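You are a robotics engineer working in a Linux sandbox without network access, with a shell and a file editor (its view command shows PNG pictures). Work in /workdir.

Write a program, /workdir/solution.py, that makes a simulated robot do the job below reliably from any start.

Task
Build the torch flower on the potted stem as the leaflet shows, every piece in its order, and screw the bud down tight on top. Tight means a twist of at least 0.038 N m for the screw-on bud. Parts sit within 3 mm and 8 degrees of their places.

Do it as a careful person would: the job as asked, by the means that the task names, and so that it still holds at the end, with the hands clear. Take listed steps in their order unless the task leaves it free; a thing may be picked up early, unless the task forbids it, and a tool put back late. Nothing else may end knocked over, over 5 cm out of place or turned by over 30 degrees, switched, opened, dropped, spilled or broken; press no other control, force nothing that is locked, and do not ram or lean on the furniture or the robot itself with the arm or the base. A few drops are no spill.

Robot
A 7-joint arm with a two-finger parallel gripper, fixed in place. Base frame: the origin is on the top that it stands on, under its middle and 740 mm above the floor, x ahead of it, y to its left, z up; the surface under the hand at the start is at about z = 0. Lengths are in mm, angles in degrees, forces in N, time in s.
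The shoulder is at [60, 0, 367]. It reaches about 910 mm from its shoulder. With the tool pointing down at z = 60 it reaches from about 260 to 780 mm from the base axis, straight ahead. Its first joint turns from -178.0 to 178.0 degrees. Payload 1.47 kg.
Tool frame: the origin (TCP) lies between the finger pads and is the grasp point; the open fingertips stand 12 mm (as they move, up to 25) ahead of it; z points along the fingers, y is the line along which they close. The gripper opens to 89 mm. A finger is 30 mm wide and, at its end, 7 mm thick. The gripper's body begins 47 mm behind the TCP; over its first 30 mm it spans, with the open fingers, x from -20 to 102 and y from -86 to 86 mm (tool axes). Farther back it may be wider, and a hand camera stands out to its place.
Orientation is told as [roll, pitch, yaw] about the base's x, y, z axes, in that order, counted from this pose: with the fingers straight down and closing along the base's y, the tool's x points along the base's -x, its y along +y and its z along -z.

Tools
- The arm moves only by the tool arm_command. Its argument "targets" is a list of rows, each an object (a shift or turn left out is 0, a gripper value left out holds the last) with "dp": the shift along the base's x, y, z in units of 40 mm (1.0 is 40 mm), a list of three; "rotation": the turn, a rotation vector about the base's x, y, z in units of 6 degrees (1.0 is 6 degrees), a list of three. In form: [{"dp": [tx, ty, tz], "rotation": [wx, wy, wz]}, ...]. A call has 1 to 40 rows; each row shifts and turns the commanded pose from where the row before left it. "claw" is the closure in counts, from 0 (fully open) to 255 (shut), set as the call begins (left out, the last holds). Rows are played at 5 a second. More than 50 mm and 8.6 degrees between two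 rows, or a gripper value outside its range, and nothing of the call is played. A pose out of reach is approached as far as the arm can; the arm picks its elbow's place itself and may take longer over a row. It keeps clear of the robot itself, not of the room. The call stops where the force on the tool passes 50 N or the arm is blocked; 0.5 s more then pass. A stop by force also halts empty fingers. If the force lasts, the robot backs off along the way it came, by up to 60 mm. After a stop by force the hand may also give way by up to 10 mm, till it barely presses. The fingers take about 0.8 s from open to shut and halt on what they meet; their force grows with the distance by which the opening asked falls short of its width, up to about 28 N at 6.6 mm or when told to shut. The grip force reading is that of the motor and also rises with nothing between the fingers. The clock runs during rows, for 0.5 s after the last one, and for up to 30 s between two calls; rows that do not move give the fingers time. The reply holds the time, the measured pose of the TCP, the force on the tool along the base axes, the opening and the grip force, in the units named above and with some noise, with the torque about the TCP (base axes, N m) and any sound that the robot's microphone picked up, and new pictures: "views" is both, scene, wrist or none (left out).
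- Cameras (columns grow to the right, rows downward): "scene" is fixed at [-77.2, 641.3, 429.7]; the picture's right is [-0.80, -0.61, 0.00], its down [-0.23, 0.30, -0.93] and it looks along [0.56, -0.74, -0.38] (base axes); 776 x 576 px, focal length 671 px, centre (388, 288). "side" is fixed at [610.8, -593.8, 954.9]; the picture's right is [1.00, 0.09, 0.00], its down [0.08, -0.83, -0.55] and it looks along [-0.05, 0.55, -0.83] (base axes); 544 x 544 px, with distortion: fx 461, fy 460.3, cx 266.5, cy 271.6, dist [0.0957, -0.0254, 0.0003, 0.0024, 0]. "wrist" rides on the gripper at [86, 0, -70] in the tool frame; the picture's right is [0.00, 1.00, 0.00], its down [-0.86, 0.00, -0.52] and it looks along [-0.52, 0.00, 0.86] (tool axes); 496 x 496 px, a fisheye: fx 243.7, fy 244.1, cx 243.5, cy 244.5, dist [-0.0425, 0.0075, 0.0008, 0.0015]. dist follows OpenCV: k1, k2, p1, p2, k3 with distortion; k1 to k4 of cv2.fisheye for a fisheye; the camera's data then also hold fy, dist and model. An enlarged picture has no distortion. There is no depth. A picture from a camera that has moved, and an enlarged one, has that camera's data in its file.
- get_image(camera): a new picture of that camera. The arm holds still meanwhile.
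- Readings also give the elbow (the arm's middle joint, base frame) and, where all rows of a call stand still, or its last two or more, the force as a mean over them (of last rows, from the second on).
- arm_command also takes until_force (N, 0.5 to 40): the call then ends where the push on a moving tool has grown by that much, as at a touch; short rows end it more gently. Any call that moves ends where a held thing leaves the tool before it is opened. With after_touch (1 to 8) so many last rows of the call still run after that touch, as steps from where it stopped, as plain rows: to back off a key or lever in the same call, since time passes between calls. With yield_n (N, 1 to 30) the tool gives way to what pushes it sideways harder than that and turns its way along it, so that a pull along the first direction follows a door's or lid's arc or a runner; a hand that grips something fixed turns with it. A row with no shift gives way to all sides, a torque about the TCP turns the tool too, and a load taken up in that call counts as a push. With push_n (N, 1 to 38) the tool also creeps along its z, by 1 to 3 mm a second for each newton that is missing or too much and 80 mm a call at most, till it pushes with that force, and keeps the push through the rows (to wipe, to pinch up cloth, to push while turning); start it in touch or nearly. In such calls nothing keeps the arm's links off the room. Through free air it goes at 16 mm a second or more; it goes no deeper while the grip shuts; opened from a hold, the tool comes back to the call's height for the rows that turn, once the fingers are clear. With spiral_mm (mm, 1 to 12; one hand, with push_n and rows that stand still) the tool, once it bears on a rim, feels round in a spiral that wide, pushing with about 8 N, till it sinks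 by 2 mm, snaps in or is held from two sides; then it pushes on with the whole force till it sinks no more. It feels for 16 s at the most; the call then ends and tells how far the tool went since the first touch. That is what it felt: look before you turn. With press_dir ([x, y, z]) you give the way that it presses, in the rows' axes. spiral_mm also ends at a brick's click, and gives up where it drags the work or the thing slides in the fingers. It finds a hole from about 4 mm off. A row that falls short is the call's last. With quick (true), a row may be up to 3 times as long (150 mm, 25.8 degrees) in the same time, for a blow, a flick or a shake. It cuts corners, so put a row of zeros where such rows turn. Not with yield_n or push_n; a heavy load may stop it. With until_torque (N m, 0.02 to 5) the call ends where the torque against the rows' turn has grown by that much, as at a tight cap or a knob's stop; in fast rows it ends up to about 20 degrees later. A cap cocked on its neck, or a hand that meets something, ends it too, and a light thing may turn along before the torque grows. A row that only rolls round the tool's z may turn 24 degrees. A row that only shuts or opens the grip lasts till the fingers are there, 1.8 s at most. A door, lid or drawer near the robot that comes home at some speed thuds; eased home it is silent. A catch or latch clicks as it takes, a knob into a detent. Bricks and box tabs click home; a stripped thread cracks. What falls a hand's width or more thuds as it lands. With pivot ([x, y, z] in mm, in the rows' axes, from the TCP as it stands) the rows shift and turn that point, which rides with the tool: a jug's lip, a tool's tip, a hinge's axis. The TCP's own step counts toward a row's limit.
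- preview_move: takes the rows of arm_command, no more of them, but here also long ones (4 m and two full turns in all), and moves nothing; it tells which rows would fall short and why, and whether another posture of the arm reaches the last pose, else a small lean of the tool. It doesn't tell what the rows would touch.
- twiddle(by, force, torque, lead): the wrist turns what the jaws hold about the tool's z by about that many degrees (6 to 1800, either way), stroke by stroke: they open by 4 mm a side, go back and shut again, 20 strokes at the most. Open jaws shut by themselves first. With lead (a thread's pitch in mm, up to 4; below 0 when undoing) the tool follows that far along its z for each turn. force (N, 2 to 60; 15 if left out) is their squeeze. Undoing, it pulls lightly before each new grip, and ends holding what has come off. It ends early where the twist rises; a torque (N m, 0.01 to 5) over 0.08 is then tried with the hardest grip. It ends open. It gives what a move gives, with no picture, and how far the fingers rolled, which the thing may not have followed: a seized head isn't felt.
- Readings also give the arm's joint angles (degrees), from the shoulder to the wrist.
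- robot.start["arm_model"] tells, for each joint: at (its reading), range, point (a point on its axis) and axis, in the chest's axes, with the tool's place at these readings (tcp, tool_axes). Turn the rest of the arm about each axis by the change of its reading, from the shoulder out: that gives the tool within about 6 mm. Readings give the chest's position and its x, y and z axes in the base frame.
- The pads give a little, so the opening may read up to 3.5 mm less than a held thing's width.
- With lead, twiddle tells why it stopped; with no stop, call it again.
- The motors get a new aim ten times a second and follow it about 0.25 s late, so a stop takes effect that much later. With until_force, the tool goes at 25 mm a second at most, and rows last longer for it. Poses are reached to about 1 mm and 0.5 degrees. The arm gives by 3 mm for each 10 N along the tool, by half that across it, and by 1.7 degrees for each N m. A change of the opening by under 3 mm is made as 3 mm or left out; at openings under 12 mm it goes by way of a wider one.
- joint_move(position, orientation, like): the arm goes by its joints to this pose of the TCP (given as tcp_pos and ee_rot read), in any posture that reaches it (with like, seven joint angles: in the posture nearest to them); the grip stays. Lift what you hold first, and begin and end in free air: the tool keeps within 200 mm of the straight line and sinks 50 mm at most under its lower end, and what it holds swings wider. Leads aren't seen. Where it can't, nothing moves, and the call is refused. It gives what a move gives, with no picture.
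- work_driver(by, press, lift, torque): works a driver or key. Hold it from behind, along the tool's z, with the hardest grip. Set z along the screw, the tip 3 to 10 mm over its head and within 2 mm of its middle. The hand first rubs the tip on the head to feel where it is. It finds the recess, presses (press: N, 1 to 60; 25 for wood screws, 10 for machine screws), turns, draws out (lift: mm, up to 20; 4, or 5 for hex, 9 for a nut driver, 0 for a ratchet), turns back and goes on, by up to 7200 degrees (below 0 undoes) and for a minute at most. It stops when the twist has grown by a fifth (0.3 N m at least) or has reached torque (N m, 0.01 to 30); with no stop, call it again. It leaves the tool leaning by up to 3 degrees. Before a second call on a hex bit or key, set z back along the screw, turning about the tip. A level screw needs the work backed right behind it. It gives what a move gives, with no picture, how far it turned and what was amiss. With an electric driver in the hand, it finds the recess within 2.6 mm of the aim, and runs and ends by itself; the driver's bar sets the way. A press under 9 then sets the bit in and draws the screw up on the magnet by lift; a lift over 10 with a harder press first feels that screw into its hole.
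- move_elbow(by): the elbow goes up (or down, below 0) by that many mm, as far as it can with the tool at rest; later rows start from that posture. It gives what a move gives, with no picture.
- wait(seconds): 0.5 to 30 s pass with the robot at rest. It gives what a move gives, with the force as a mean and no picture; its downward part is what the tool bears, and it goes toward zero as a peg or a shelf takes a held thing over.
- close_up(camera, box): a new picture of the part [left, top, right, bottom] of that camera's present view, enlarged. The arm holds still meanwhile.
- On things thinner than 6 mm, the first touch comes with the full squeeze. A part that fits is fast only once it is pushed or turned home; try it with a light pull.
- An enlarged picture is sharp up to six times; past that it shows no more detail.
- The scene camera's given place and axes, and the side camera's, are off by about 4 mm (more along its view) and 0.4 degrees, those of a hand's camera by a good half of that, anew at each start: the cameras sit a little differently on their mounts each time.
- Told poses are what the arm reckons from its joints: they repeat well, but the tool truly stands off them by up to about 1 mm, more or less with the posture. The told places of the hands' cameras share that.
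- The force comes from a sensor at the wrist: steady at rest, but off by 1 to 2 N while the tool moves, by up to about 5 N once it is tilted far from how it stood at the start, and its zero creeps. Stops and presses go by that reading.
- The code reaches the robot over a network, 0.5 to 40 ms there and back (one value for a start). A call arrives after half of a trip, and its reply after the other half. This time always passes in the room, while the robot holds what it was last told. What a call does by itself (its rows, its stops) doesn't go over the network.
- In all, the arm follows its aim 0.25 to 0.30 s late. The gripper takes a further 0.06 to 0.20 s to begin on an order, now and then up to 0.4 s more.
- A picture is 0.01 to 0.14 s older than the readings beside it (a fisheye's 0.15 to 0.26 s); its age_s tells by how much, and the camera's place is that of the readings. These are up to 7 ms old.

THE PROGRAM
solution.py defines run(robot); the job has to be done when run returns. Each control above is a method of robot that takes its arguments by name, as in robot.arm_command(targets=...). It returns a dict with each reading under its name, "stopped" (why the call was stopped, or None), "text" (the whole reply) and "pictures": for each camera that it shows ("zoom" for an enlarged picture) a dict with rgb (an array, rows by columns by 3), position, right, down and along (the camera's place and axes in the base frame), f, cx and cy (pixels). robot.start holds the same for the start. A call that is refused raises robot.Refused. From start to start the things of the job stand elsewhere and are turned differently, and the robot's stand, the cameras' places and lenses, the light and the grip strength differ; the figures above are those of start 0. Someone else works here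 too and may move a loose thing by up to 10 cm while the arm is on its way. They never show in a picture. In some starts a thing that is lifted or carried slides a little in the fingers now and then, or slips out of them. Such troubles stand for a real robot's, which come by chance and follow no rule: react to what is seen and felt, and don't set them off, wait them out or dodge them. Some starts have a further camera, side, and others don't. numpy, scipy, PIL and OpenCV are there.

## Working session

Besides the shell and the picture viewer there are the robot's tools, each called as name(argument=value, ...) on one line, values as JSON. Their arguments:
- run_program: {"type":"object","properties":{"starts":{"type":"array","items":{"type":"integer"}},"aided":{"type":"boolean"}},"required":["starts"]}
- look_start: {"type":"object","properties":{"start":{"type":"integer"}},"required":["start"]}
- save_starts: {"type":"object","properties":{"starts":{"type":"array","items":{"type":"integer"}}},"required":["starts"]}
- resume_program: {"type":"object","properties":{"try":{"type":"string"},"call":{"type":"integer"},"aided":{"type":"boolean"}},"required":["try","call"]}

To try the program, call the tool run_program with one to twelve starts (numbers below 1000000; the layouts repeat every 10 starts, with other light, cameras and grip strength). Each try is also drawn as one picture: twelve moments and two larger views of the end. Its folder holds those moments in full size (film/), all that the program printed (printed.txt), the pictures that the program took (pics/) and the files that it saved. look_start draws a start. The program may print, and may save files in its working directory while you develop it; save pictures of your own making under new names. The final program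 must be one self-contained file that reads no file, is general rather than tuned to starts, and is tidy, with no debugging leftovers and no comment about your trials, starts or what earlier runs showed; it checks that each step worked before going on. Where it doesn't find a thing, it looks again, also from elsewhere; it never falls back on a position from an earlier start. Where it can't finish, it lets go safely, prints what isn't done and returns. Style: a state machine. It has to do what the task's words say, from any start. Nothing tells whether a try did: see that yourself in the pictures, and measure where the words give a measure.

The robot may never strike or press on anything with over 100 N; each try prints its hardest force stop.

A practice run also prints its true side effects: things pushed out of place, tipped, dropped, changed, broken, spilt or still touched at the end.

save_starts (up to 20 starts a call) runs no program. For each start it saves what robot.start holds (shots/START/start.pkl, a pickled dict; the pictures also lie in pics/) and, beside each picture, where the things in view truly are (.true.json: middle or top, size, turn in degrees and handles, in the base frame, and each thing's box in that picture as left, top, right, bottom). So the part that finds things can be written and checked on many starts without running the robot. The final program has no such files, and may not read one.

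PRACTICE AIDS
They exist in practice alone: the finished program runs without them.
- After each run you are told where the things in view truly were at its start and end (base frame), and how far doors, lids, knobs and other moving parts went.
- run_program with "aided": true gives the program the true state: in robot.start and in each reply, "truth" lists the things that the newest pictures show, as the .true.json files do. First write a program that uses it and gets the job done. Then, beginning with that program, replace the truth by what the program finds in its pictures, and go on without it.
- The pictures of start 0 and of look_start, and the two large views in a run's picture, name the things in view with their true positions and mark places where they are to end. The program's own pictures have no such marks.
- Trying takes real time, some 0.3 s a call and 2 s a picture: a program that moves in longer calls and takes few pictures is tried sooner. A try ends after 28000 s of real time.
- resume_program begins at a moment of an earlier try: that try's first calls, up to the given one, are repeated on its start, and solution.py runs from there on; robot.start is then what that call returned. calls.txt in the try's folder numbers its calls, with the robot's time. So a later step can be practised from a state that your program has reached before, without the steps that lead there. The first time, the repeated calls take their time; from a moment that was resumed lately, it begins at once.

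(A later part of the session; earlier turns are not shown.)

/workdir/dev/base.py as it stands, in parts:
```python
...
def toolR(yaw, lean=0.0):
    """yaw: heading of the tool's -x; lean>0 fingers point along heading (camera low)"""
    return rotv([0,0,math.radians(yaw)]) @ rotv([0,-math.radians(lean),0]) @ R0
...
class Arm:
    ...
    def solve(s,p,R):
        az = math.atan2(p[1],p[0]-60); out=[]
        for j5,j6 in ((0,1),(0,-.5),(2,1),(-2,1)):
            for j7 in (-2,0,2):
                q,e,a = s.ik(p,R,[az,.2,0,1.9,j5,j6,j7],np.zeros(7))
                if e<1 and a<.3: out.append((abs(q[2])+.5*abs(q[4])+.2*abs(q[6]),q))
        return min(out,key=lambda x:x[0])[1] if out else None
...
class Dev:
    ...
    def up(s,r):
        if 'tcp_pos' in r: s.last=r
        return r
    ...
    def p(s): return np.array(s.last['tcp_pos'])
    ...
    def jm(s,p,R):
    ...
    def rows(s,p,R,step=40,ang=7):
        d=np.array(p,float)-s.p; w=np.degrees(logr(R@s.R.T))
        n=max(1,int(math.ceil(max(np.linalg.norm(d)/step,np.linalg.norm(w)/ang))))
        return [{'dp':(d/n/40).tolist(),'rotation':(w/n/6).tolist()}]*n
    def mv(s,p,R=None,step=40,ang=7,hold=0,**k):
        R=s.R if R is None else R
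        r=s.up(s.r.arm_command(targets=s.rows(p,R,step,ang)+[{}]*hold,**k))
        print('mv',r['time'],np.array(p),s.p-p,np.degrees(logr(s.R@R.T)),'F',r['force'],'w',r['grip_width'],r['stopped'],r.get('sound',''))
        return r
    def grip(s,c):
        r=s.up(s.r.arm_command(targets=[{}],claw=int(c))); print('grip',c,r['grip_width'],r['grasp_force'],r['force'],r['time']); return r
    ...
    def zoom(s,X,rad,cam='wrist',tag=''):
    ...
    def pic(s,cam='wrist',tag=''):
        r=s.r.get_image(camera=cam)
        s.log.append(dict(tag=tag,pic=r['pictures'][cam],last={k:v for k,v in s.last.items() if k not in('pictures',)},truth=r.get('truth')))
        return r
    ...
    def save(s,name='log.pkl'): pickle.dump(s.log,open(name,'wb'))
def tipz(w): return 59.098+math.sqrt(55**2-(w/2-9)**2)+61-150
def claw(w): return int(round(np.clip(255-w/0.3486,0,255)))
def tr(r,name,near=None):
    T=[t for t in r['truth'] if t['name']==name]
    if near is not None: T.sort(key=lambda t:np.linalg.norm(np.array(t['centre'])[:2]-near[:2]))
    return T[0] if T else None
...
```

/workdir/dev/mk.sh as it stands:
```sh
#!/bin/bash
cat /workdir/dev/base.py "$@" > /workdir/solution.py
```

View /workdir/v/a.png

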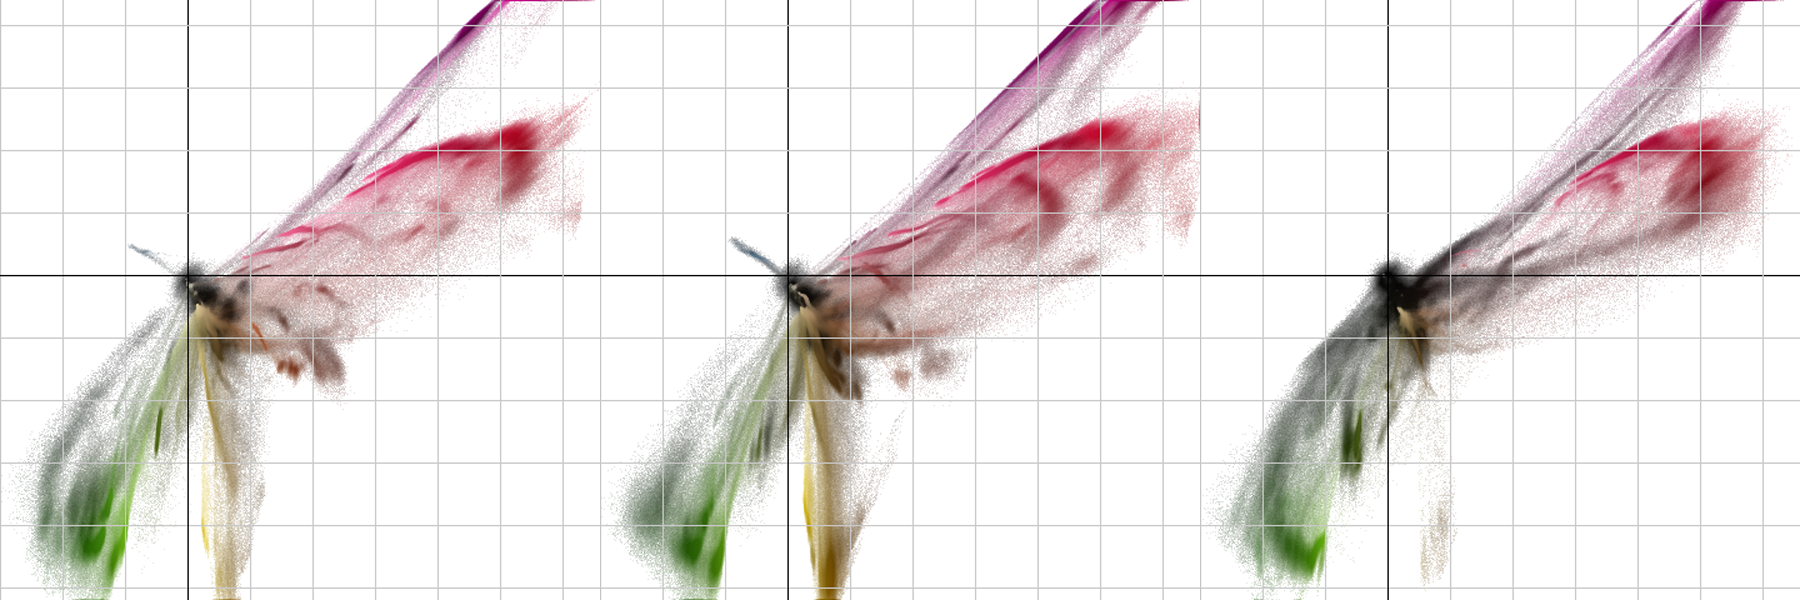

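```bash
cd /workdir; cat > dev/e6.py <<'E'
def run(robot):
    d=Dev(robot); d.fixed=robot.start['pictures']; S=robot.start
    T=d.pic('scene')['truth']+S['truth']; S=dict(S,truth=T)
    pot=np.array(tr(S,'weighted stem pot')['centre']); tip=np.array([pot[0],pot[1],237.])
    az=math.degrees(math.atan2(pot[1],pot[0]-60))
    P=tip+[0,0,40]
    d.mv([d.p[0],d.p[1],320]); d.jm(P+[0,0,30],toolR(az+180-120))
    def step(dp=(0,0,0),w=(0,0,0),n=1,hold=1,**k):
        p0=d.p; r=d.up(robot.arm_command(targets=[{'dp':(np.array(dp)/40/n).tolist(),'rotation':(np.array(w)/6/n).tolist()}]*n+[{}]*hold,**k)); return d.p-p0
    def look(tag='tip'):
        d.zoom(tip-[0,0,4],12,tag=tag); d.zoom([tip[0],tip[1],42],55,tag='pot')
    step([0,0,-30])
    for k in range(4):
        look()
        if k<3: step(w=[0,0,80],n=4)
    step(w=[0,0,-120],n=6)
    for dp in ([45,0,0],[-90,0,0],[45,45,0],[0,-90,0],[0,45,40]):
        step(dp,n=3); look()
    step([-70,-70,0],n=3)
    for c in (0,100,180,255):
        d.grip(c); w=d.last['grip_width']; step()
        for sg in (-1,1): d.zoom(d.p+d.R@np.array([0,sg*(w/2+3),tipz(w)-15]),26,tag='finger')
    d.grip(0)
    acc=np.zeros(3); p0=d.p
    for dp in [[.3,0,0]]*4+[[-.3,0,0]]*4+[[0,1,0]]*2+[[0,-1,0]]*2+[[0,0,0]]*2+[[0,0,-5]]*2+[[0,0,5]]*2+[[20,0,0],[-20,0,0],[0,20,0],[0,-20,0]]:
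        m=step(dp,hold=0); acc+=dp; print(dp,m,'err',d.p-p0-acc,d.last['force'])
    for name in ('moss disc',):
        c=np.array(tr(S,name)['centre'])
        out=math.degrees(math.atan2(c[1],c[0]-60)); out=round(out/90)*90
        for dh,lean in ((0,38),(40,38),(-40,38),(0,55),(0,25)):
            R=toolR(out+180+dh,lean); g=np.array([c[0],c[1],20.])-R@np.array([15,0,22.])
            pre=g-R[:,2]*200; q=d.arm.solve(g,R); print(dh,lean,g,None if q is None else np.degrees(q))
            d.mv([d.p[0],d.p[1],320]); 
            if d.jm([pre[0],pre[1],320],R) is None: continue
            d.mv(pre,R); d.grip(claw(64))
            print(robot.preview_move(targets=d.rows(g,R,20))['text'])
    d.save()
E
dev/mk.sh dev/e6.py
```

```text
(no output)
```

run_program(starts=[2,6], aided=true)

```text
start 2: the program ran to its end; ended at 74 s after 93 calls; force stops 0; side effects: none; picture: runs/008_start2/film.png
truly, at the start (base frame, mm): weighted stem pot middle [390.0, 282.0, 118.0], turned 106.0 degrees; moss disc middle [16.0, 234.0, 23.0], turned 3.0 degrees; ribbon bow middle [2.0, 311.0, 24.0], turned 3.0 degrees; leaf pair middle [47.0, 492.0, 11.0], turned 29.0 degrees; stem sleeve middle [139.0, 348.0, 26.0], turned -101.0 degrees; leaf pair middle [29.0, 375.0, 26.0], turned 3.0 degrees; stem sleeve middle [259.0, 481.0, 8.0], turned 97.0 degrees; calyx middle [95.0, 308.0, 24.0], turned 3.0 degrees; large whorl middle [726.0, 418.0, 26.0], turned 0.0 degrees; medium whorl middle [586.0, 423.0, 26.0], turned 0.0 degrees; small whorl middle [753.0, 257.0, 29.0], turned -88.0 degrees; wide petal cup middle [595.0, 317.0, 35.0], turned 81.0 degrees; medium petal cup middle [634.0, 235.0, 35.0], turned 144.0 degrees; narrow petal cup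 middle [597.0, 157.0, 17.0], turned -124.0 degrees; screw-on bud middle [215.0, 365.0, 12.0], turned 45.0 degrees; greenery board middle [71.0, 337.0, 13.0], turned 3.0 degrees
truly, at the end (base frame, mm): weighted stem pot middle [390.0, 282.0, 118.0], turned 106.0 degrees; moss disc middle [16.0, 234.0, 23.0], turned 3.0 degrees; ribbon bow middle [2.0, 311.0, 24.0], turned 3.0 degrees; leaf pair middle [47.0, 492.0, 11.0], turned 29.0 degrees; stem sleeve middle [139.0, 348.0, 26.0], turned -101.0 degrees; leaf pair middle [29.0, 375.0, 26.0], turned 3.0 degrees; stem sleeve middle [259.0, 481.0, 8.0], turned 97.0 degrees; calyx middle [95.0, 308.0, 24.0], turned 3.0 degrees; large whorl middle [726.0, 418.0, 26.0], turned 0.0 degrees; medium whorl middle [586.0, 423.0, 26.0], turned 0.0 degrees; small whorl middle [753.0, 257.0, 29.0], turned -88.0 degrees; wide petal cup middle [595.0, 317.0, 35.0], turned 81.0 degrees; medium petal cup middle [634.0, 235.0, 35.0], turned 144.0 degrees; narrow petal cup middle [597.0, 157.0, 17.0], turned -124.0 degrees; screw-on bud middle [215.0, 365.0, 12.0], turned 45.0 degrees; greenery board middle [71.0, 337.0, 13.0], turned 3.0 degrees
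.6  -0.1] err [-0.8  0.1  0. ] [-0.1, 0.2, 0.1]
0 38 [ 16.   235.72  46.57] [ 96.99  26.85   0.15 140.38   5.59  50.68   2.12]
mv 50.2 [319.5 212.2 320. ] [1.  0.3 0.3] [-0.08 -0.07  0.  ] F [-0.2, 0.2, 0.0] w 88.3 None 
jm 53.0 [ 16.   358.86 320.  ] [ 1.   -0.36  0.  ] [-0.   -0.24  0.08] [92.0, 11.8, 3.0, 104.6, 2.5, 101.6, 4.9] [ 95.  12.   0. 104.   3. 102.   4.] None
mv 55.0 [ 16.   358.86 204.17] [-1.3  -0.06  0.23] [-0.    0.32  0.05] F [0.3, 0.7, 0.6] w 88.3 None 
grip 71 64.3 0.1 [0.3, 0.8, 0.5] 56.1
every row is in reach
40 38 [ 14.89 235.32  46.57] [110.8   26.    -0.74 142.33 -15.74  49.03  -5.62]
mv 58.2 [ 14.7 358.8 320. ] [ 0.   0.  -0.3] [0. 0. 0.] F [0.2, 0.8, 0.5] w 64.3 None 
refused [np.float64(-64.25633088757604), np.float64(329.6457706636984), 320] it found no way there; nothing moved
-40 38 [ 17.11 235.32  46.57] [ 83.83  24.24   1.36 146.38  28.92  45.68   8.16]
mv 59.2 [ 14.7 358.8 320. ] [ 0.  -0.1 -0.4] [0. 0. 0.] F [0.4, 0.7, 0.5] w 64.3 None 
jm 60.4 [ 96.26 329.65 320.  ] [ 0.04  0.05 -0.3 ] [ 0.1   0.12 -0.12] [76.7, 2.8, -3.9, 116.4, 14.3, 96.4, 19.9] [ 73.   3.   0. 116.  14.  96.  20.] None
mv 61.6 [ 96.26 329.65 204.17] [ 0.04  0.85 -0.37] [-0.03  0.12  0.04] F [0.0, 0.9, 0.3] w 64.3 None 
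grip 71 64.3 0.0 [0.2, 0.6, 0.3] 62.4
would fall short: row 8, 9, 10 (row 8: the arm would meet the robot's body; short by 14.0 mm and 0.0 degrees; no clear posture reaches the last pose from here; it does with the tool turned by [-23.0, 19.0, 0.0] degrees about the base axes)
0 55 [ 16.   243.42  44.91] [ 95.67  40.83   0.21 122.42   4.95  71.66   1.9 ]
mv 63.6 [ 96.1 329.8 320. ] [ 0.3 -0.6  0.1] [ 0.   -0.31 -0.02] F [-0.1, 0.6, 0.2] w 64.3 None 
jm 65.3 [ 16.   407.25 320.  ] [-0.   -0.15 -0.4 ] [ 0.1  -0.06 -0.22] [92.1, 37.1, 2.4, 73.1, 3.2, 124.5, 5.5] [ 94.  37.   0.  73.   4. 125.   4.] None
mv 67.5 [ 16.   407.25 159.62] [ 0.1  -0.05  0.78] [-0.2  -0.11  0.26] F [0.4, 0.8, 0.6] w 64.3 None 
grip 71 64.3 0.0 [0.4, 0.8, 0.6] 68.2
every row is in reach
0 25 [ 16.   229.7   46.28] [ 98.6   18.09   0.12 153.37   6.6   33.46   2.41]
mv 69.7 [ 16.1 407.2 320. ] [ 0.4 -0.4 -0.1] [ 0.1  0.  -0.1] F [0.4, 0.6, 0.4] w 64.3 None 
jm 71.6 [ 16.   314.23 320.  ] [ 0.1  -0.03  0.2 ] [ 0.1   0.09 -0.04] [90.3, -7.9, 5.5, 125.3, 3.1, 87.5, 4.7] [ 96.  -8.   0. 125.   3.  87.   5.] None
mv 72.8 [ 16.   314.23 227.54] [-0.3   0.07 -0.24] [-0.1 -0.   0. ] F [0.3, 0.7, 0.1] w 64.3 None 
grip 71 64.3 0.0 [0.1, 0.6, 0.4] 73.5
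every row is in reach

start 6: the program ran to its end; ended at 73 s after 96 calls; force stops 0; side effects: none; picture: runs/008_start6/film.png
truly, at the start (base frame, mm): weighted stem pot middle [346.0, -337.0, 118.0], turned -69.0 degrees; moss disc middle [177.0, -43.0, 23.0], turned -81.0 degrees; ribbon bow middle [196.0, -241.0, 15.0], turned -107.0 degrees; leaf pair middle [393.0, 53.0, 26.0], turned 87.0 degrees; stem sleeve middle [299.0, -129.0, 26.0], turned 13.0 degrees; leaf pair middle [338.0, -144.0, 27.0], turned 101.0 degrees; stem sleeve middle [437.0, -258.0, 8.0], turned 32.0 degrees; calyx middle [314.0, 18.0, 24.0], turned -49.0 degrees; large whorl middle [418.0, -726.0, 26.0], turned -90.0 degrees; medium whorl middle [423.0, -585.0, 26.0], turned -90.0 degrees; small whorl middle [290.0, -765.0, 29.0], turned -106.0 degrees; wide petal cup middle [310.0, -625.0, 35.0], turned -90.0 degrees; medium petal cup middle [245.0, -560.0, 35.0], turned -90.0 degrees; narrow petal cup middle [153.0, -710.0, 17.0], turned 130.0 degrees; screw-on bud middle [263.0, -250.0, 12.0], turned 46.0 degrees; greenery board middle [285.0, -86.0, 13.0], turned -81.0 degrees
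truly, at the end (base frame, mm): weighted stem pot middle [346.0, -337.0, 118.0], turned -69.0 degrees; moss disc middle [177.0, -43.0, 23.0], turned -81.0 degrees; ribbon bow middle [196.0, -241.0, 15.0], turned -107.0 degrees; leaf pair middle [393.0, 53.0, 26.0], turned 87.0 degrees; stem sleeve middle [299.0, -129.0, 26.0], turned 13.0 degrees; leaf pair middle [338.0, -144.0, 27.0], turned 101.0 degrees; stem sleeve middle [437.0, -258.0, 8.0], turned 32.0 degrees; calyx middle [314.0, 18.0, 24.0], turned -49.0 degrees; large whorl middle [418.0, -726.0, 26.0], turned -90.0 degrees; medium whorl middle [423.0, -585.0, 26.0], turned -90.0 degrees; small whorl middle [290.0, -765.0, 29.0], turned -106.0 degrees; wide petal cup middle [310.0, -625.0, 35.0], turned -90.0 degrees; medium petal cup middle [245.0, -560.0, 35.0], turned -90.0 degrees; narrow petal cup middle [153.0, -710.0, 17.0], turned 130.0 degrees; screw-on bud middle [263.0, -250.0, 12.0], turned 46.0 degrees; greenery board middle [285.0, -86.0, 13.0], turned -81.0 degrees
, -0.3]
0 38 [178.72 -43.    46.57] [-11.25  17.6   -0.21 162.56 -11.41  37.83  -0.06]
mv 48.0 [ 275.8 -407.1  320. ] [0.1 0.4 0.5] [-0.14  0.01  0.1 ] F [0.1, 0.1, -0.1] w 88.7 None 
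jm 49.7 [301.86 -43.   320.  ] [ 0.14  0.2  -0.1 ] [-0.4  -0.3   0.21] [-5.9, -10.3, 0.0, 130.1, -4.0, 97.7, -5.1] [ -6. -10.   0. 130.  -4.  98.  -5.] None
mv 50.9 [301.86 -43.   204.17] [-0.66  0.1  -0.67] [ 0.31  0.5  -0.05] F [0.2, 0.2, -0.5] w 88.7 None 
grip 71 63.9 0.1 [0.2, 0.1, -0.1] 52.1
every row is in reach
40 38 [178.32 -41.89  46.57] [  5.72  16.2   -1.18 166.79 -37.45  35.4    2.52]
mv 53.4 [301.9 -43.1 320. ] [ 0.3 -0.2  0.8] [ 0.  -0.3  0. ] F [0.3, 0.0, 0.2] w 63.9 None 
jm 54.9 [272.65  37.26 320.  ] [-0.35  0.04  0.2 ] [-0.31  0.    0.29] [21.7, -18.1, 1.0, 137.8, -10.7, 97.0, -15.3] [ 22. -18.   0. 138. -11.  97. -15.] None
mv 56.1 [272.65  37.26 204.17] [ 0.45  0.14 -0.37] [ 0.12  0.23 -0.08] F [0.0, 0.2, -0.3] w 63.9 None 
grip 71 63.9 0.1 [0.0, -0.1, -0.2] 56.9
every row is in reach
-40 38 [178.32 -44.11  46.57] [-28.86  17.61   0.2  162.55  11.3   37.84   0.04]
mv 58.2 [273.1  37.3 320. ] [-0.3  0.  -0.4] [ 0.07 -0.2   0.06] F [0.0, -0.5, -0.3] w 63.9 None 
jm 60.1 [ 272.65 -123.26  320.  ] [-0.45 -0.34  0.1 ] [ 0.06 -0.05 -0.26] [-32.9, -10.1, -1.2, 130.0, 3.7, 97.9, 5.4] [-34. -10.  -0. 130.   4.  98.   5.] None
mv 61.4 [ 272.65 -123.26  204.17] [0.45 0.46 0.23] [ 0.19  0.23 -0.  ] F [0.4, 0.0, -0.3] w 63.9 None 
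grip 71 63.9 0.0 [0.4, -0.2, 0.2] 62.1
every row is in reach
0 55 [186.42 -43.    44.91] [ -8.39  31.83  -0.06 146.23  -8.23  56.92  -0.38]
mv 63.5 [ 273.1 -122.8  320. ] [-0.6  0.  -0.1] [-0.19 -0.23 -0.  ] F [0.5, -0.1, 0.2] w 63.9 None 
jm 64.9 [350.25 -43.   320.  ] [0.25 0.1  0.2 ] [-0.06  0.   -0.02] [-5.0, 13.4, 0.3, 108.6, -4.3, 112.8, -4.3] [ -5.  13.  -0. 109.  -4. 113.  -4.] None
mv 66.5 [350.25 -43.   159.62] [-0.55  0.   -0.02] [-0.06  0.2  -0.12] F [0.5, -0.2, -0.2] w 63.9 None 
grip 71 63.9 0.0 [0.4, -0.2, -0.1] 67.3
every row is in reach
0 25 [172.7  -43.    46.28] [-16.45   8.96  -0.72 174.33 -19.29  21.85   2.3 ]
mv 69.0 [349.6 -42.9 320. ] [-0.6  0.2 -0.3] [ 0.06 -0.2  -0.08] F [0.3, -0.3, -0.3] w 63.9 None 
jm 70.8 [257.23 -43.   320.  ] [-0.23 -0.3  -0.3 ] [-0.09 -0.1  -0.06] [-7.9, -31.7, -0.1, 145.8, -3.6, 90.6, -7.3] [ -8. -32.  -0. 146.  -3.  91.  -7.] None
mv 72.0 [257.23 -43.   227.54] [0.07 0.1  0.26] [-0.09  0.1   0.04] F [0.3, -0.1, 0.1] w 63.9 None 
grip 71 63.9 0.2 [0.2, -0.2, 0.0] 72.8
every row is in reach
```

```bash
cd /workdir; ls; ls dev runs v | head -150; cat dev/base.py
```

```text
dev
pics
runs
shots
solution.py
start0
v
dev:
base.py
e1.py
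e2.py
e3.py
e4.py
e5.py
e6.py
mk.sh
sheet.py
t0.py

runs:
002_start2
003_start2
004_start9
005_start9
006_start9
007_start1
008_start2
008_start6

v:
a.png
b.png
leaflet.png
scene0.png
scene1.png
side0.png
side1.png
wrist0.png
wrist1.png
import math, pickle, time
import numpy as np, cv2
from scipy.spatial.transform import Rotation as Rot
np.set_printoptions(precision=2, suppress=True, linewidth=160)
R0 = np.diag([-1.0, 1.0, -1.0])
UP = np.array([0, 0, 1.0])
def unit(v):
    v = np.asarray(v, float); return v / np.linalg.norm(v)
def rotv(v): return cv2.Rodrigues(np.asarray(v, float))[0]
def logr(R): return Rot.from_matrix(R).as_rotvec()
def rpy2R(e): return Rot.from_euler('xyz', e, degrees=True).as_matrix() @ R0
def R2rpy(R): return Rot.from_matrix(R @ R0).as_euler('xyz', degrees=True)
def toolR(yaw, lean=0.0):
    """yaw: heading of the tool's -x; lean>0 fingers point along heading (camera low)"""
    return rotv([0,0,math.radians(yaw)]) @ rotv([0,-math.radians(lean),0]) @ R0
CAM_P = np.array([86., 0, -70]); 
_a = math.asin(0.5177)
CAM_R = np.array([[0,1,0],[-math.cos(_a),0,-math.sin(_a)],[-math.sin(_a),0,math.cos(_a)]]).T
class Arm:
    def __init__(s, start):
        m = start['arm_model']; c = np.array(start['chest position'])
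        s.q0 = np.radians(m['at']); s.lim = np.radians(m['range'])
        s.pt = np.array(m['point']) + c; s.ax = np.array([unit(a) for a in m['axis']])
        s.p0 = np.array(m['tcp']) + c
        u,_,vt = np.linalg.svd(np.array(m['tool_axes']).T); s.R0 = u@vt
    def fk(s, q):
        R = np.eye(3); t = np.zeros(3); P=[]; A=[]
        for i in range(7):
            p = R@s.pt[i]+t; a = R@s.ax[i]; P.append(p); A.append(a)
            Q = rotv(a*(q[i]-s.q0[i])); R = Q@R; t = Q@(t-p)+p
        return R@s.p0+t, R@s.R0, np.array(P), np.array(A)
    def ik(s, p, R, q, pref=None, n=60):
        q = np.array(q,float)
        for it in range(n):
            pp,RR,P,A = s.fk(q)
            e = np.r_[(p-pp)/300, logr(R@RR.T)]
            J = np.vstack([np.cross(A,pp-P).T/300, A.T])
            Ji = J.T@np.linalg.inv(J@J.T+1e-3*np.eye(6))
            d = Ji@e
            if pref is not None and it<n-15: d += (np.eye(7)-Ji@J)@(0.3*(pref-q)*np.array([0,0,1,0,.1,0,0]))
            d *= min(1, 0.5/max(abs(d).max(),1e-9))
            q = np.clip(q+d, s.lim[:,0]+.03, s.lim[:,1]-.03)
            if abs(d).max()<1e-4: break
        pp,RR,P,A = s.fk(q)
        return q, np.linalg.norm(p-pp), np.degrees(np.linalg.norm(logr(R@RR.T)))
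    def solve(s,p,R):
        az = math.atan2(p[1],p[0]-60); out=[]
        for j5,j6 in ((0,1),(0,-.5),(2,1),(-2,1)):
            for j7 in (-2,0,2):
                q,e,a = s.ik(p,R,[az,.2,0,1.9,j5,j6,j7],np.zeros(7))
                if e<1 and a<.3: out.append((abs(q[2])+.5*abs(q[4])+.2*abs(q[6]),q))
        return min(out,key=lambda x:x[0])[1] if out else None
class Cam:
    def __init__(s, d):
        s.p = np.array(d['position'],float)
        u,_,vt = np.linalg.svd(np.array([d['right'],d['down'],d['along']]).T); s.R = u@vt
        s.f = np.array([d['f'], d.get('fy',d['f'])]); s.c = np.array([d['cx'],d['cy']])
        s.model = d.get('model'); s.dist = np.array(d.get('dist',[0,0,0,0,0]),float)
        s.rgb = d.get('rgb')
    def proj(s, X):
        X = (np.asarray(X,float)-s.p)@s.R
        if s.model=='fisheye':
            r = np.hypot(X[...,0],X[...,1])+1e-9; t = np.arctan2(r,X[...,2]); k=s.dist; t2=t*t
            u = X[...,:2]*(t*(1+t2*(k[0]+t2*(k[1]+t2*(k[2]+t2*k[3]))))/r)[...,None]
        else:
            u = X[...,:2]/X[...,2:]
            if s.model:
                k1,k2,p1,p2,k3=s.dist; x,y=u[...,0],u[...,1]; r2=x*x+y*y; g=1+r2*(k1+r2*(k2+r2*k3))
                u=np.stack([x*g+2*p1*x*y+p2*(r2+2*x*x), y*g+p1*(r2+2*y*y)+2*p2*x*y],-1)
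        return u*s.f+s.c
    def ray(s, uv):
        u=(np.asarray(uv,float)-s.c)/s.f
        if s.model=='fisheye':
            r=np.linalg.norm(u,axis=-1)+1e-9; t=r.copy(); k=s.dist
            for _ in range(8):
                t2=t*t; t=r/(1+t2*(k[0]+t2*(k[1]+t2*(k[2]+t2*k[3]))))
            d=np.concatenate([u*(np.sin(t)/r)[...,None],np.cos(t)[...,None]],-1)
        else:
            if s.model:
                u=cv2.undistortPoints(u.reshape(-1,1,2),np.eye(3),s.dist).reshape(u.shape)
            d=np.concatenate([u,np.ones(u.shape[:-1]+(1,))],-1); d/=np.linalg.norm(d,axis=-1,keepdims=True)
        return d@s.R.T
    def onz(s,uv,z):
        d=s.ray(uv); return s.p+d*((z-s.p[2])/d[...,2:])
class Dev:
    def __init__(s, robot, start0=None):
        s.r=robot; s.last=robot.start; s.arm=Arm(robot.start) if 'arm_model' in robot.start else None
        s.wr=None
        if 'wrist' in robot.start.get('pictures',{}): s.wr=dict(robot.start['pictures']['wrist'])
        s.log=[]
    def up(s,r):
        if 'tcp_pos' in r: s.last=r
        return r
    @property
    def p(s): return np.array(s.last['tcp_pos'])
    @property
    def R(s): return rpy2R(s.last['ee_rot'])
    def jm(s,p,R):
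        q=s.arm.solve(np.array(p,float),R)
        if q is None: print('no ik',p,R2rpy(R)); return None
        try:
            r=s.up(s.r.joint_move(position=list(map(float,p)),orientation=R2rpy(R).tolist(),like=np.degrees(q).tolist()))
        except s.r.Refused as e:
            print('refused',p,e); return None
        print('jm',r['time'],np.array(p),s.p-p,np.degrees(logr(s.R@R.T)),r['joint angles'],np.degrees(q).round(),r['stopped'])
        return r
    def rows(s,p,R,step=40,ang=7):
        d=np.array(p,float)-s.p; w=np.degrees(logr(R@s.R.T))
        n=max(1,int(math.ceil(max(np.linalg.norm(d)/step,np.linalg.norm(w)/ang))))
        return [{'dp':(d/n/40).tolist(),'rotation':(w/n/6).tolist()}]*n
    def mv(s,p,R=None,step=40,ang=7,hold=0,**k):
        R=s.R if R is None else R
        r=s.up(s.r.arm_command(targets=s.rows(p,R,step,ang)+[{}]*hold,**k))
        print('mv',r['time'],np.array(p),s.p-p,np.degrees(logr(s.R@R.T)),'F',r['force'],'w',r['grip_width'],r['stopped'],r.get('sound',''))
        return r
    def grip(s,c):
        r=s.up(s.r.arm_command(targets=[{}],claw=int(c))); print('grip',c,r['grip_width'],r['grasp_force'],r['force'],r['time']); return r
    def wcam(s):
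        d=dict(s.wr); R=s.R@CAM_R
        d.update(position=s.p+s.R@CAM_P,right=R[:,0],down=R[:,1],along=R[:,2]); return Cam(d)
    def zoom(s,X,rad,cam='wrist',tag=''):
        c=s.wcam() if cam=='wrist' else Cam(s.fixed[cam])
        u=c.proj(X); h=max(c.f[0]*rad/np.linalg.norm(np.array(X)-c.p),20)
        H,W=c.rgb.shape[:2]; h=min(h,H/2-1); u=np.clip(u,h,[W-h,H-h])
        box=[int(u[0]-h),int(u[1]-h),int(u[0]+h),int(u[1]+h)]
        try: r=s.r.close_up(camera=cam,box=box)
        except s.r.Refused as e:
            print('refused',box,e); return None
        s.log.append(dict(tag=tag,pic=r['pictures']['zoom'],last={k:v for k,v in s.last.items() if k not in('pictures',)},truth=r.get('truth'),box=box))
        return r
    def pic(s,cam='wrist',tag=''):
        r=s.r.get_image(camera=cam)
        s.log.append(dict(tag=tag,pic=r['pictures'][cam],last={k:v for k,v in s.last.items() if k not in('pictures',)},truth=r.get('truth')))
        return r
    def lookpose(s,X,dist,az,el):
        """camera at dist from X, looking along heading az, elevation el (90 = straight down)"""
        R=toolR(az, 90-el-math.degrees(_a))
        C=R@CAM_R
        return np.array(X,float)-C[:,2]*dist-R@CAM_P, R
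    def save(s,name='log.pkl'): pickle.dump(s.log,open(name,'wb'))
def tipz(w): return 59.098+math.sqrt(55**2-(w/2-9)**2)+61-150
def claw(w): return int(round(np.clip(255-w/0.3486,0,255)))
def tr(r,name,near=None):
    T=[t for t in r['truth'] if t['name']==name]
    if near is not None: T.sort(key=lambda t:np.linalg.norm(np.array(t['centre'])[:2]-near[:2]))
    return T[0] if T else None
def show(r,names=None):
    for t in r['truth']:
        if names is None or t['name'] in names: print('   ',t['name'],t['centre'],t['yaw'],t['tilt'])
```

```bash
cd /workdir; cat dev/e6.py; cat runs/008_start2/printed.txt | head -80; cat dev/sheet.py; cat dev/mk.sh
```

```text
def run(robot):
    d=Dev(robot); d.fixed=robot.start['pictures']; S=robot.start
    T=d.pic('scene')['truth']+S['truth']; S=dict(S,truth=T)
    pot=np.array(tr(S,'weighted stem pot')['centre']); tip=np.array([pot[0],pot[1],237.])
    az=math.degrees(math.atan2(pot[1],pot[0]-60))
    P=tip+[0,0,40]
    d.mv([d.p[0],d.p[1],320]); d.jm(P+[0,0,30],toolR(az+180-120))
    def step(dp=(0,0,0),w=(0,0,0),n=1,hold=1,**k):
        p0=d.p; r=d.up(robot.arm_command(targets=[{'dp':(np.array(dp)/40/n).tolist(),'rotation':(np.array(w)/6/n).tolist()}]*n+[{}]*hold,**k)); return d.p-p0
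    def look(tag='tip'):
        d.zoom(tip-[0,0,4],12,tag=tag); d.zoom([tip[0],tip[1],42],55,tag='pot')
    step([0,0,-30])
    for k in range(4):
        look()
        if k<3: step(w=[0,0,80],n=4)
    step(w=[0,0,-120],n=6)
    for dp in ([45,0,0],[-90,0,0],[45,45,0],[0,-90,0],[0,45,40]):
        step(dp,n=3); look()
    step([-70,-70,0],n=3)
    for c in (0,100,180,255):
        d.grip(c); w=d.last['grip_width']; step()
        for sg in (-1,1): d.zoom(d.p+d.R@np.array([0,sg*(w/2+3),tipz(w)-15]),26,tag='finger')
    d.grip(0)
    acc=np.zeros(3); p0=d.p
    for dp in [[.3,0,0]]*4+[[-.3,0,0]]*4+[[0,1,0]]*2+[[0,-1,0]]*2+[[0,0,0]]*2+[[0,0,-5]]*2+[[0,0,5]]*2+[[20,0,0],[-20,0,0],[0,20,0],[0,-20,0]]:
        m=step(dp,hold=0); acc+=dp; print(dp,m,'err',d.p-p0-acc,d.last['force'])
    for name in ('moss disc',):
        c=np.array(tr(S,name)['centre'])
        out=math.degrees(math.atan2(c[1],c[0]-60)); out=round(out/90)*90
        for dh,lean in ((0,38),(40,38),(-40,38),(0,55),(0,25)):
            R=toolR(out+180+dh,lean); g=np.array([c[0],c[1],20.])-R@np.array([15,0,22.])
            pre=g-R[:,2]*200; q=d.arm.solve(g,R); print(dh,lean,g,None if q is None else np.degrees(q))
            d.mv([d.p[0],d.p[1],320]); 
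            if d.jm([pre[0],pre[1],320],R) is None: continue
            d.mv(pre,R); d.grip(claw(64))
            print(robot.preview_move(targets=d.rows(g,R,20))['text'])
    d.save()
mv 0.8 [270.4 263.4 320. ] [0.2 0.2 0.1] [ 0.1 -0.1  0. ] F [0.1, 0.2, 0.0] w 88.8 None 
jm 6.6 [390. 282. 307.] [-0.3  0.1 -0.4] [ 0.23 -0.16 -0.02] [31.2, -5.7, 9.1, 126.8, 1.1, 58.6, 119.2] [ 40.  -5.   0. 126.  -0.  59. 120.] None
grip 0 88.8 0.1 [0.1, 0.0, 0.1] 23.4
grip 100 54.0 0.2 [0.1, 0.0, 0.0] 25.8
grip 180 25.9 0.1 [0.0, -0.1, 0.0] 27.9
grip 255 0.0 19.3 [-0.1, -0.1, 0.2] 30.1
grip 0 88.3 0.1 [-0.1, 0.0, 0.1] 32.6
[0.3, 0, 0] [0. 0. 0.] err [-0.3  0.   0. ] [-0.1, -0.1, 0.2]
[0.3, 0, 0] [ 0.7 -0.1 -0.2] err [ 0.1 -0.1 -0.2] [-0.1, 0.2, 0.3]
[0.3, 0, 0] [0. 0. 0.] err [-0.2 -0.1 -0.2] [0.0, 0.3, 0.2]
[0.3, 0, 0] [0. 0. 0.] err [-0.5 -0.1 -0.2] [0.0, 0.2, 0.3]
[-0.3, 0, 0] [0. 0. 0.] err [-0.2 -0.1 -0.2] [0.0, 0.3, 0.2]
[-0.3, 0, 0] [0. 0. 0.] err [ 0.1 -0.1 -0.2] [0.1, 0.2, 0.1]
[-0.3, 0, 0] [-0.9  0.2  0.2] err [-0.5  0.1  0. ] [0.0, 0.3, 0.1]
[-0.3, 0, 0] [ 0.1 -0.1  0. ] err [-0.1  0.   0. ] [0.0, 0.3, 0.3]
[0, 1, 0] [-0.3  1.2 -0.2] err [-0.4  0.2 -0.2] [-0.2, 0.3, 0.2]
[0, 1, 0] [-0.1  1.1  0.1] err [-0.5  0.3 -0.1] [0.0, 0.2, 0.2]
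[0, -1, 0] [ 0.1 -1.2 -0.1] err [-0.4  0.1 -0.2] [-0.1, 0.1, 0.2]
[0, -1, 0] [ 0.2 -1.1 -0.2] err [-0.2  0.  -0.4] [-0.1, 0.1, 0.1]
[0, 0, 0] [0.  0.2 0. ] err [-0.2  0.2 -0.4] [0.0, 0.1, 0.1]
[0, 0, 0] [ 0.  -0.1  0. ] err [-0.2  0.1 -0.4] [-0.1, 0.2, 0.0]
[0, 0, -5] [-0.1  0.  -4.3] err [-0.3  0.1  0.3] [0.0, 0.2, 0.1]
[0, 0, -5] [ 0.3  0.2 -5.3] err [0.  0.3 0. ] [-0.1, 0.1, 0.3]
[0, 0, 5] [-0.5 -0.3  5.5] err [-0.5  0.   0.5] [-0.1, 0.0, 0.2]
[0, 0, 5] [-0.1 -0.1  4.9] err [-0.6 -0.1  0.4] [-0.2, 0.1, 0.2]
[20, 0, 0] [20.9 -0.2 -0.5] err [ 0.3 -0.3 -0.1] [-0.2, 0.1, 0.2]
[-20, 0, 0] [-20.3   0.   -0.1] err [ 0.  -0.3 -0.2] [-0.5, 0.6, -0.1]
[0, 20, 0] [-0.2 20.   0.3] err [-0.2 -0.3  0.1] [-0.3, 0.2, 0.2]
[0, -20, 0] [ -0.6 -19.6  -0.1] err [-0.8  0.1  0. ] [-0.1, 0.2, 0.1]
0 38 [ 16.   235.72  46.57] [ 96.99  26.85   0.15 140.38   5.59  50.68   2.12]
mv 50.2 [319.5 212.2 320. ] [1.  0.3 0.3] [-0.08 -0.07  0.  ] F [-0.2, 0.2, 0.0] w 88.3 None 
jm 53.0 [ 16.   358.86 320.  ] [ 1.   -0.36  0.  ] [-0.   -0.24  0.08] [92.0, 11.8, 3.0, 104.6, 2.5, 101.6, 4.9] [ 95.  12.   0. 104.   3. 102.   4.] None
mv 55.0 [ 16.   358.86 204.17] [-1.3  -0.06  0.23] [-0.    0.32  0.05] F [0.3, 0.7, 0.6] w 88.3 None 
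grip 71 64.3 0.1 [0.3, 0.8, 0.5] 56.1
every row is in reach
40 38 [ 14.89 235.32  46.57] [110.8   26.    -0.74 142.33 -15.74  49.03  -5.62]
mv 58.2 [ 14.7 358.8 320. ] [ 0.   0.  -0.3] [0. 0. 0.] F [0.2, 0.8, 0.5] w 64.3 None 
refused [np.float64(-64.25633088757604), np.float64(329.6457706636984), 320] it found no way there; nothing moved
-40 38 [ 17.11 235.32  46.57] [ 83.83  24.24   1.36 146.38  28.92  45.68   8.16]
mv 59.2 [ 14.7 358.8 320. ] [ 0.  -0.1 -0.4] [0. 0. 0.] F [0.4, 0.7, 0.5] w 64.3 None 
jm 60.4 [ 96.26 329.65 320.  ] [ 0.04  0.05 -0.3 ] [ 0.1   0.12 -0.12] [76.7, 2.8, -3.9, 116.4, 14.3, 96.4, 19.9] [ 73.   3.   0. 116.  14.  96.  20.] None
mv 61.6 [ 96.26 329.65 204.17] [ 0.04  0.85 -0.37] [-0.03  0.12  0.04] F [0.0, 0.9, 0.3] w 64.3 None 
grip 71 64.3 0.0 [0.2, 0.6, 0.3] 62.4
would fall short: row 8, 9, 10 (row 8: the arm would meet the robot's body; short by 14.0 mm and 0.0 degrees; no clear posture reaches the last pose from here; it does with the tool turned by [-23.0, 19.0, 0.0] degrees about the base axes)
0 55 [ 16.   243.42  44.91] [ 95.67  40.83   0.21 122.42   4.95  71.66   1.9 ]
mv 63.6 [ 96.1 329.8 320. ] [ 0.3 -0.6  0.1] [ 0.   -0.31 -0.02] F [-0.1, 0.6, 0.2] w 64.3 None 
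jm 65.3 [ 16.   407.25 320.  ] [-0.   -0.15 -0.4 ] [ 0.1  -0.06 -0.22] [92.1, 37.1, 2.4, 73.1, 3.2, 124.5, 5.5] [ 94.  37.   0.  73.   4. 125.   4.] None
mv 67.5 [ 16.   407.25 159.62] [ 0.1  -0.05  0.78] [-0.2  -0.11  0.26] F [0.4, 0.8, 0.6] w 64.3 None 
grip 71 64.3 0.0 [0.4, 0.8, 0.6] 68.2
every row is in reach
0 25 [ 16.   229.7   46.28] [ 98.6   18.09   0.12 153.37   6.6   33.46   2.41]
mv 69.7 [ 16.1 407.2 320. ] [ 0.4 -0.4 -0.1] [ 0.1  0.  -0.1] F [0.4, 0.6, 0.4] w 64.3 None 
jm 71.6 [ 16.   314.23 320.  ] [ 0.1  -0.03  0.2 ] [ 0.1   0.09 -0.04] [90.3, -7.9, 5.5, 125.3, 3.1, 87.5, 4.7] [ 96.  -8.   0. 125.   3.  87.   5.] None
mv 72.8 [ 16.   314.23 227.54] [-0.3   0.07 -0.24] [-0.1 -0.   0. ] F [0.3, 0.7, 0.1] w 64.3 None 
grip 71 64.3 0.0 [0.1, 0.6, 0.4] 73.5
every row is in reach
import numpy as np, cv2, pickle
def sheet(ims,out,cols=4,size=400,labels=None):
    T=[]
    for i,im in enumerate(ims):
        s=size/max(im.shape[:2]); im=cv2.resize(im,None,fx=s,fy=s,interpolation=cv2.INTER_AREA if s<1 else cv2.INTER_CUBIC)
        t=np.zeros((size,size,3),np.uint8); t[:im.shape[0],:im.shape[1]]=im[:size,:size]
        if labels: cv2.putText(t,str(labels[i]),(3,14),0,.5,(0,0,0),3); cv2.putText(t,str(labels[i]),(3,14),0,.5,(255,255,0),1)
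        T.append(t)
    while len(T)%cols: T.append(np.zeros_like(T[0]))
    cv2.imwrite(out,np.vstack([np.hstack(T[i:i+cols]) for i in range(0,len(T),cols)])[...,::-1])
#!/bin/bash
cat /workdir/dev/base.py "$@" > /workdir/solution.py
```

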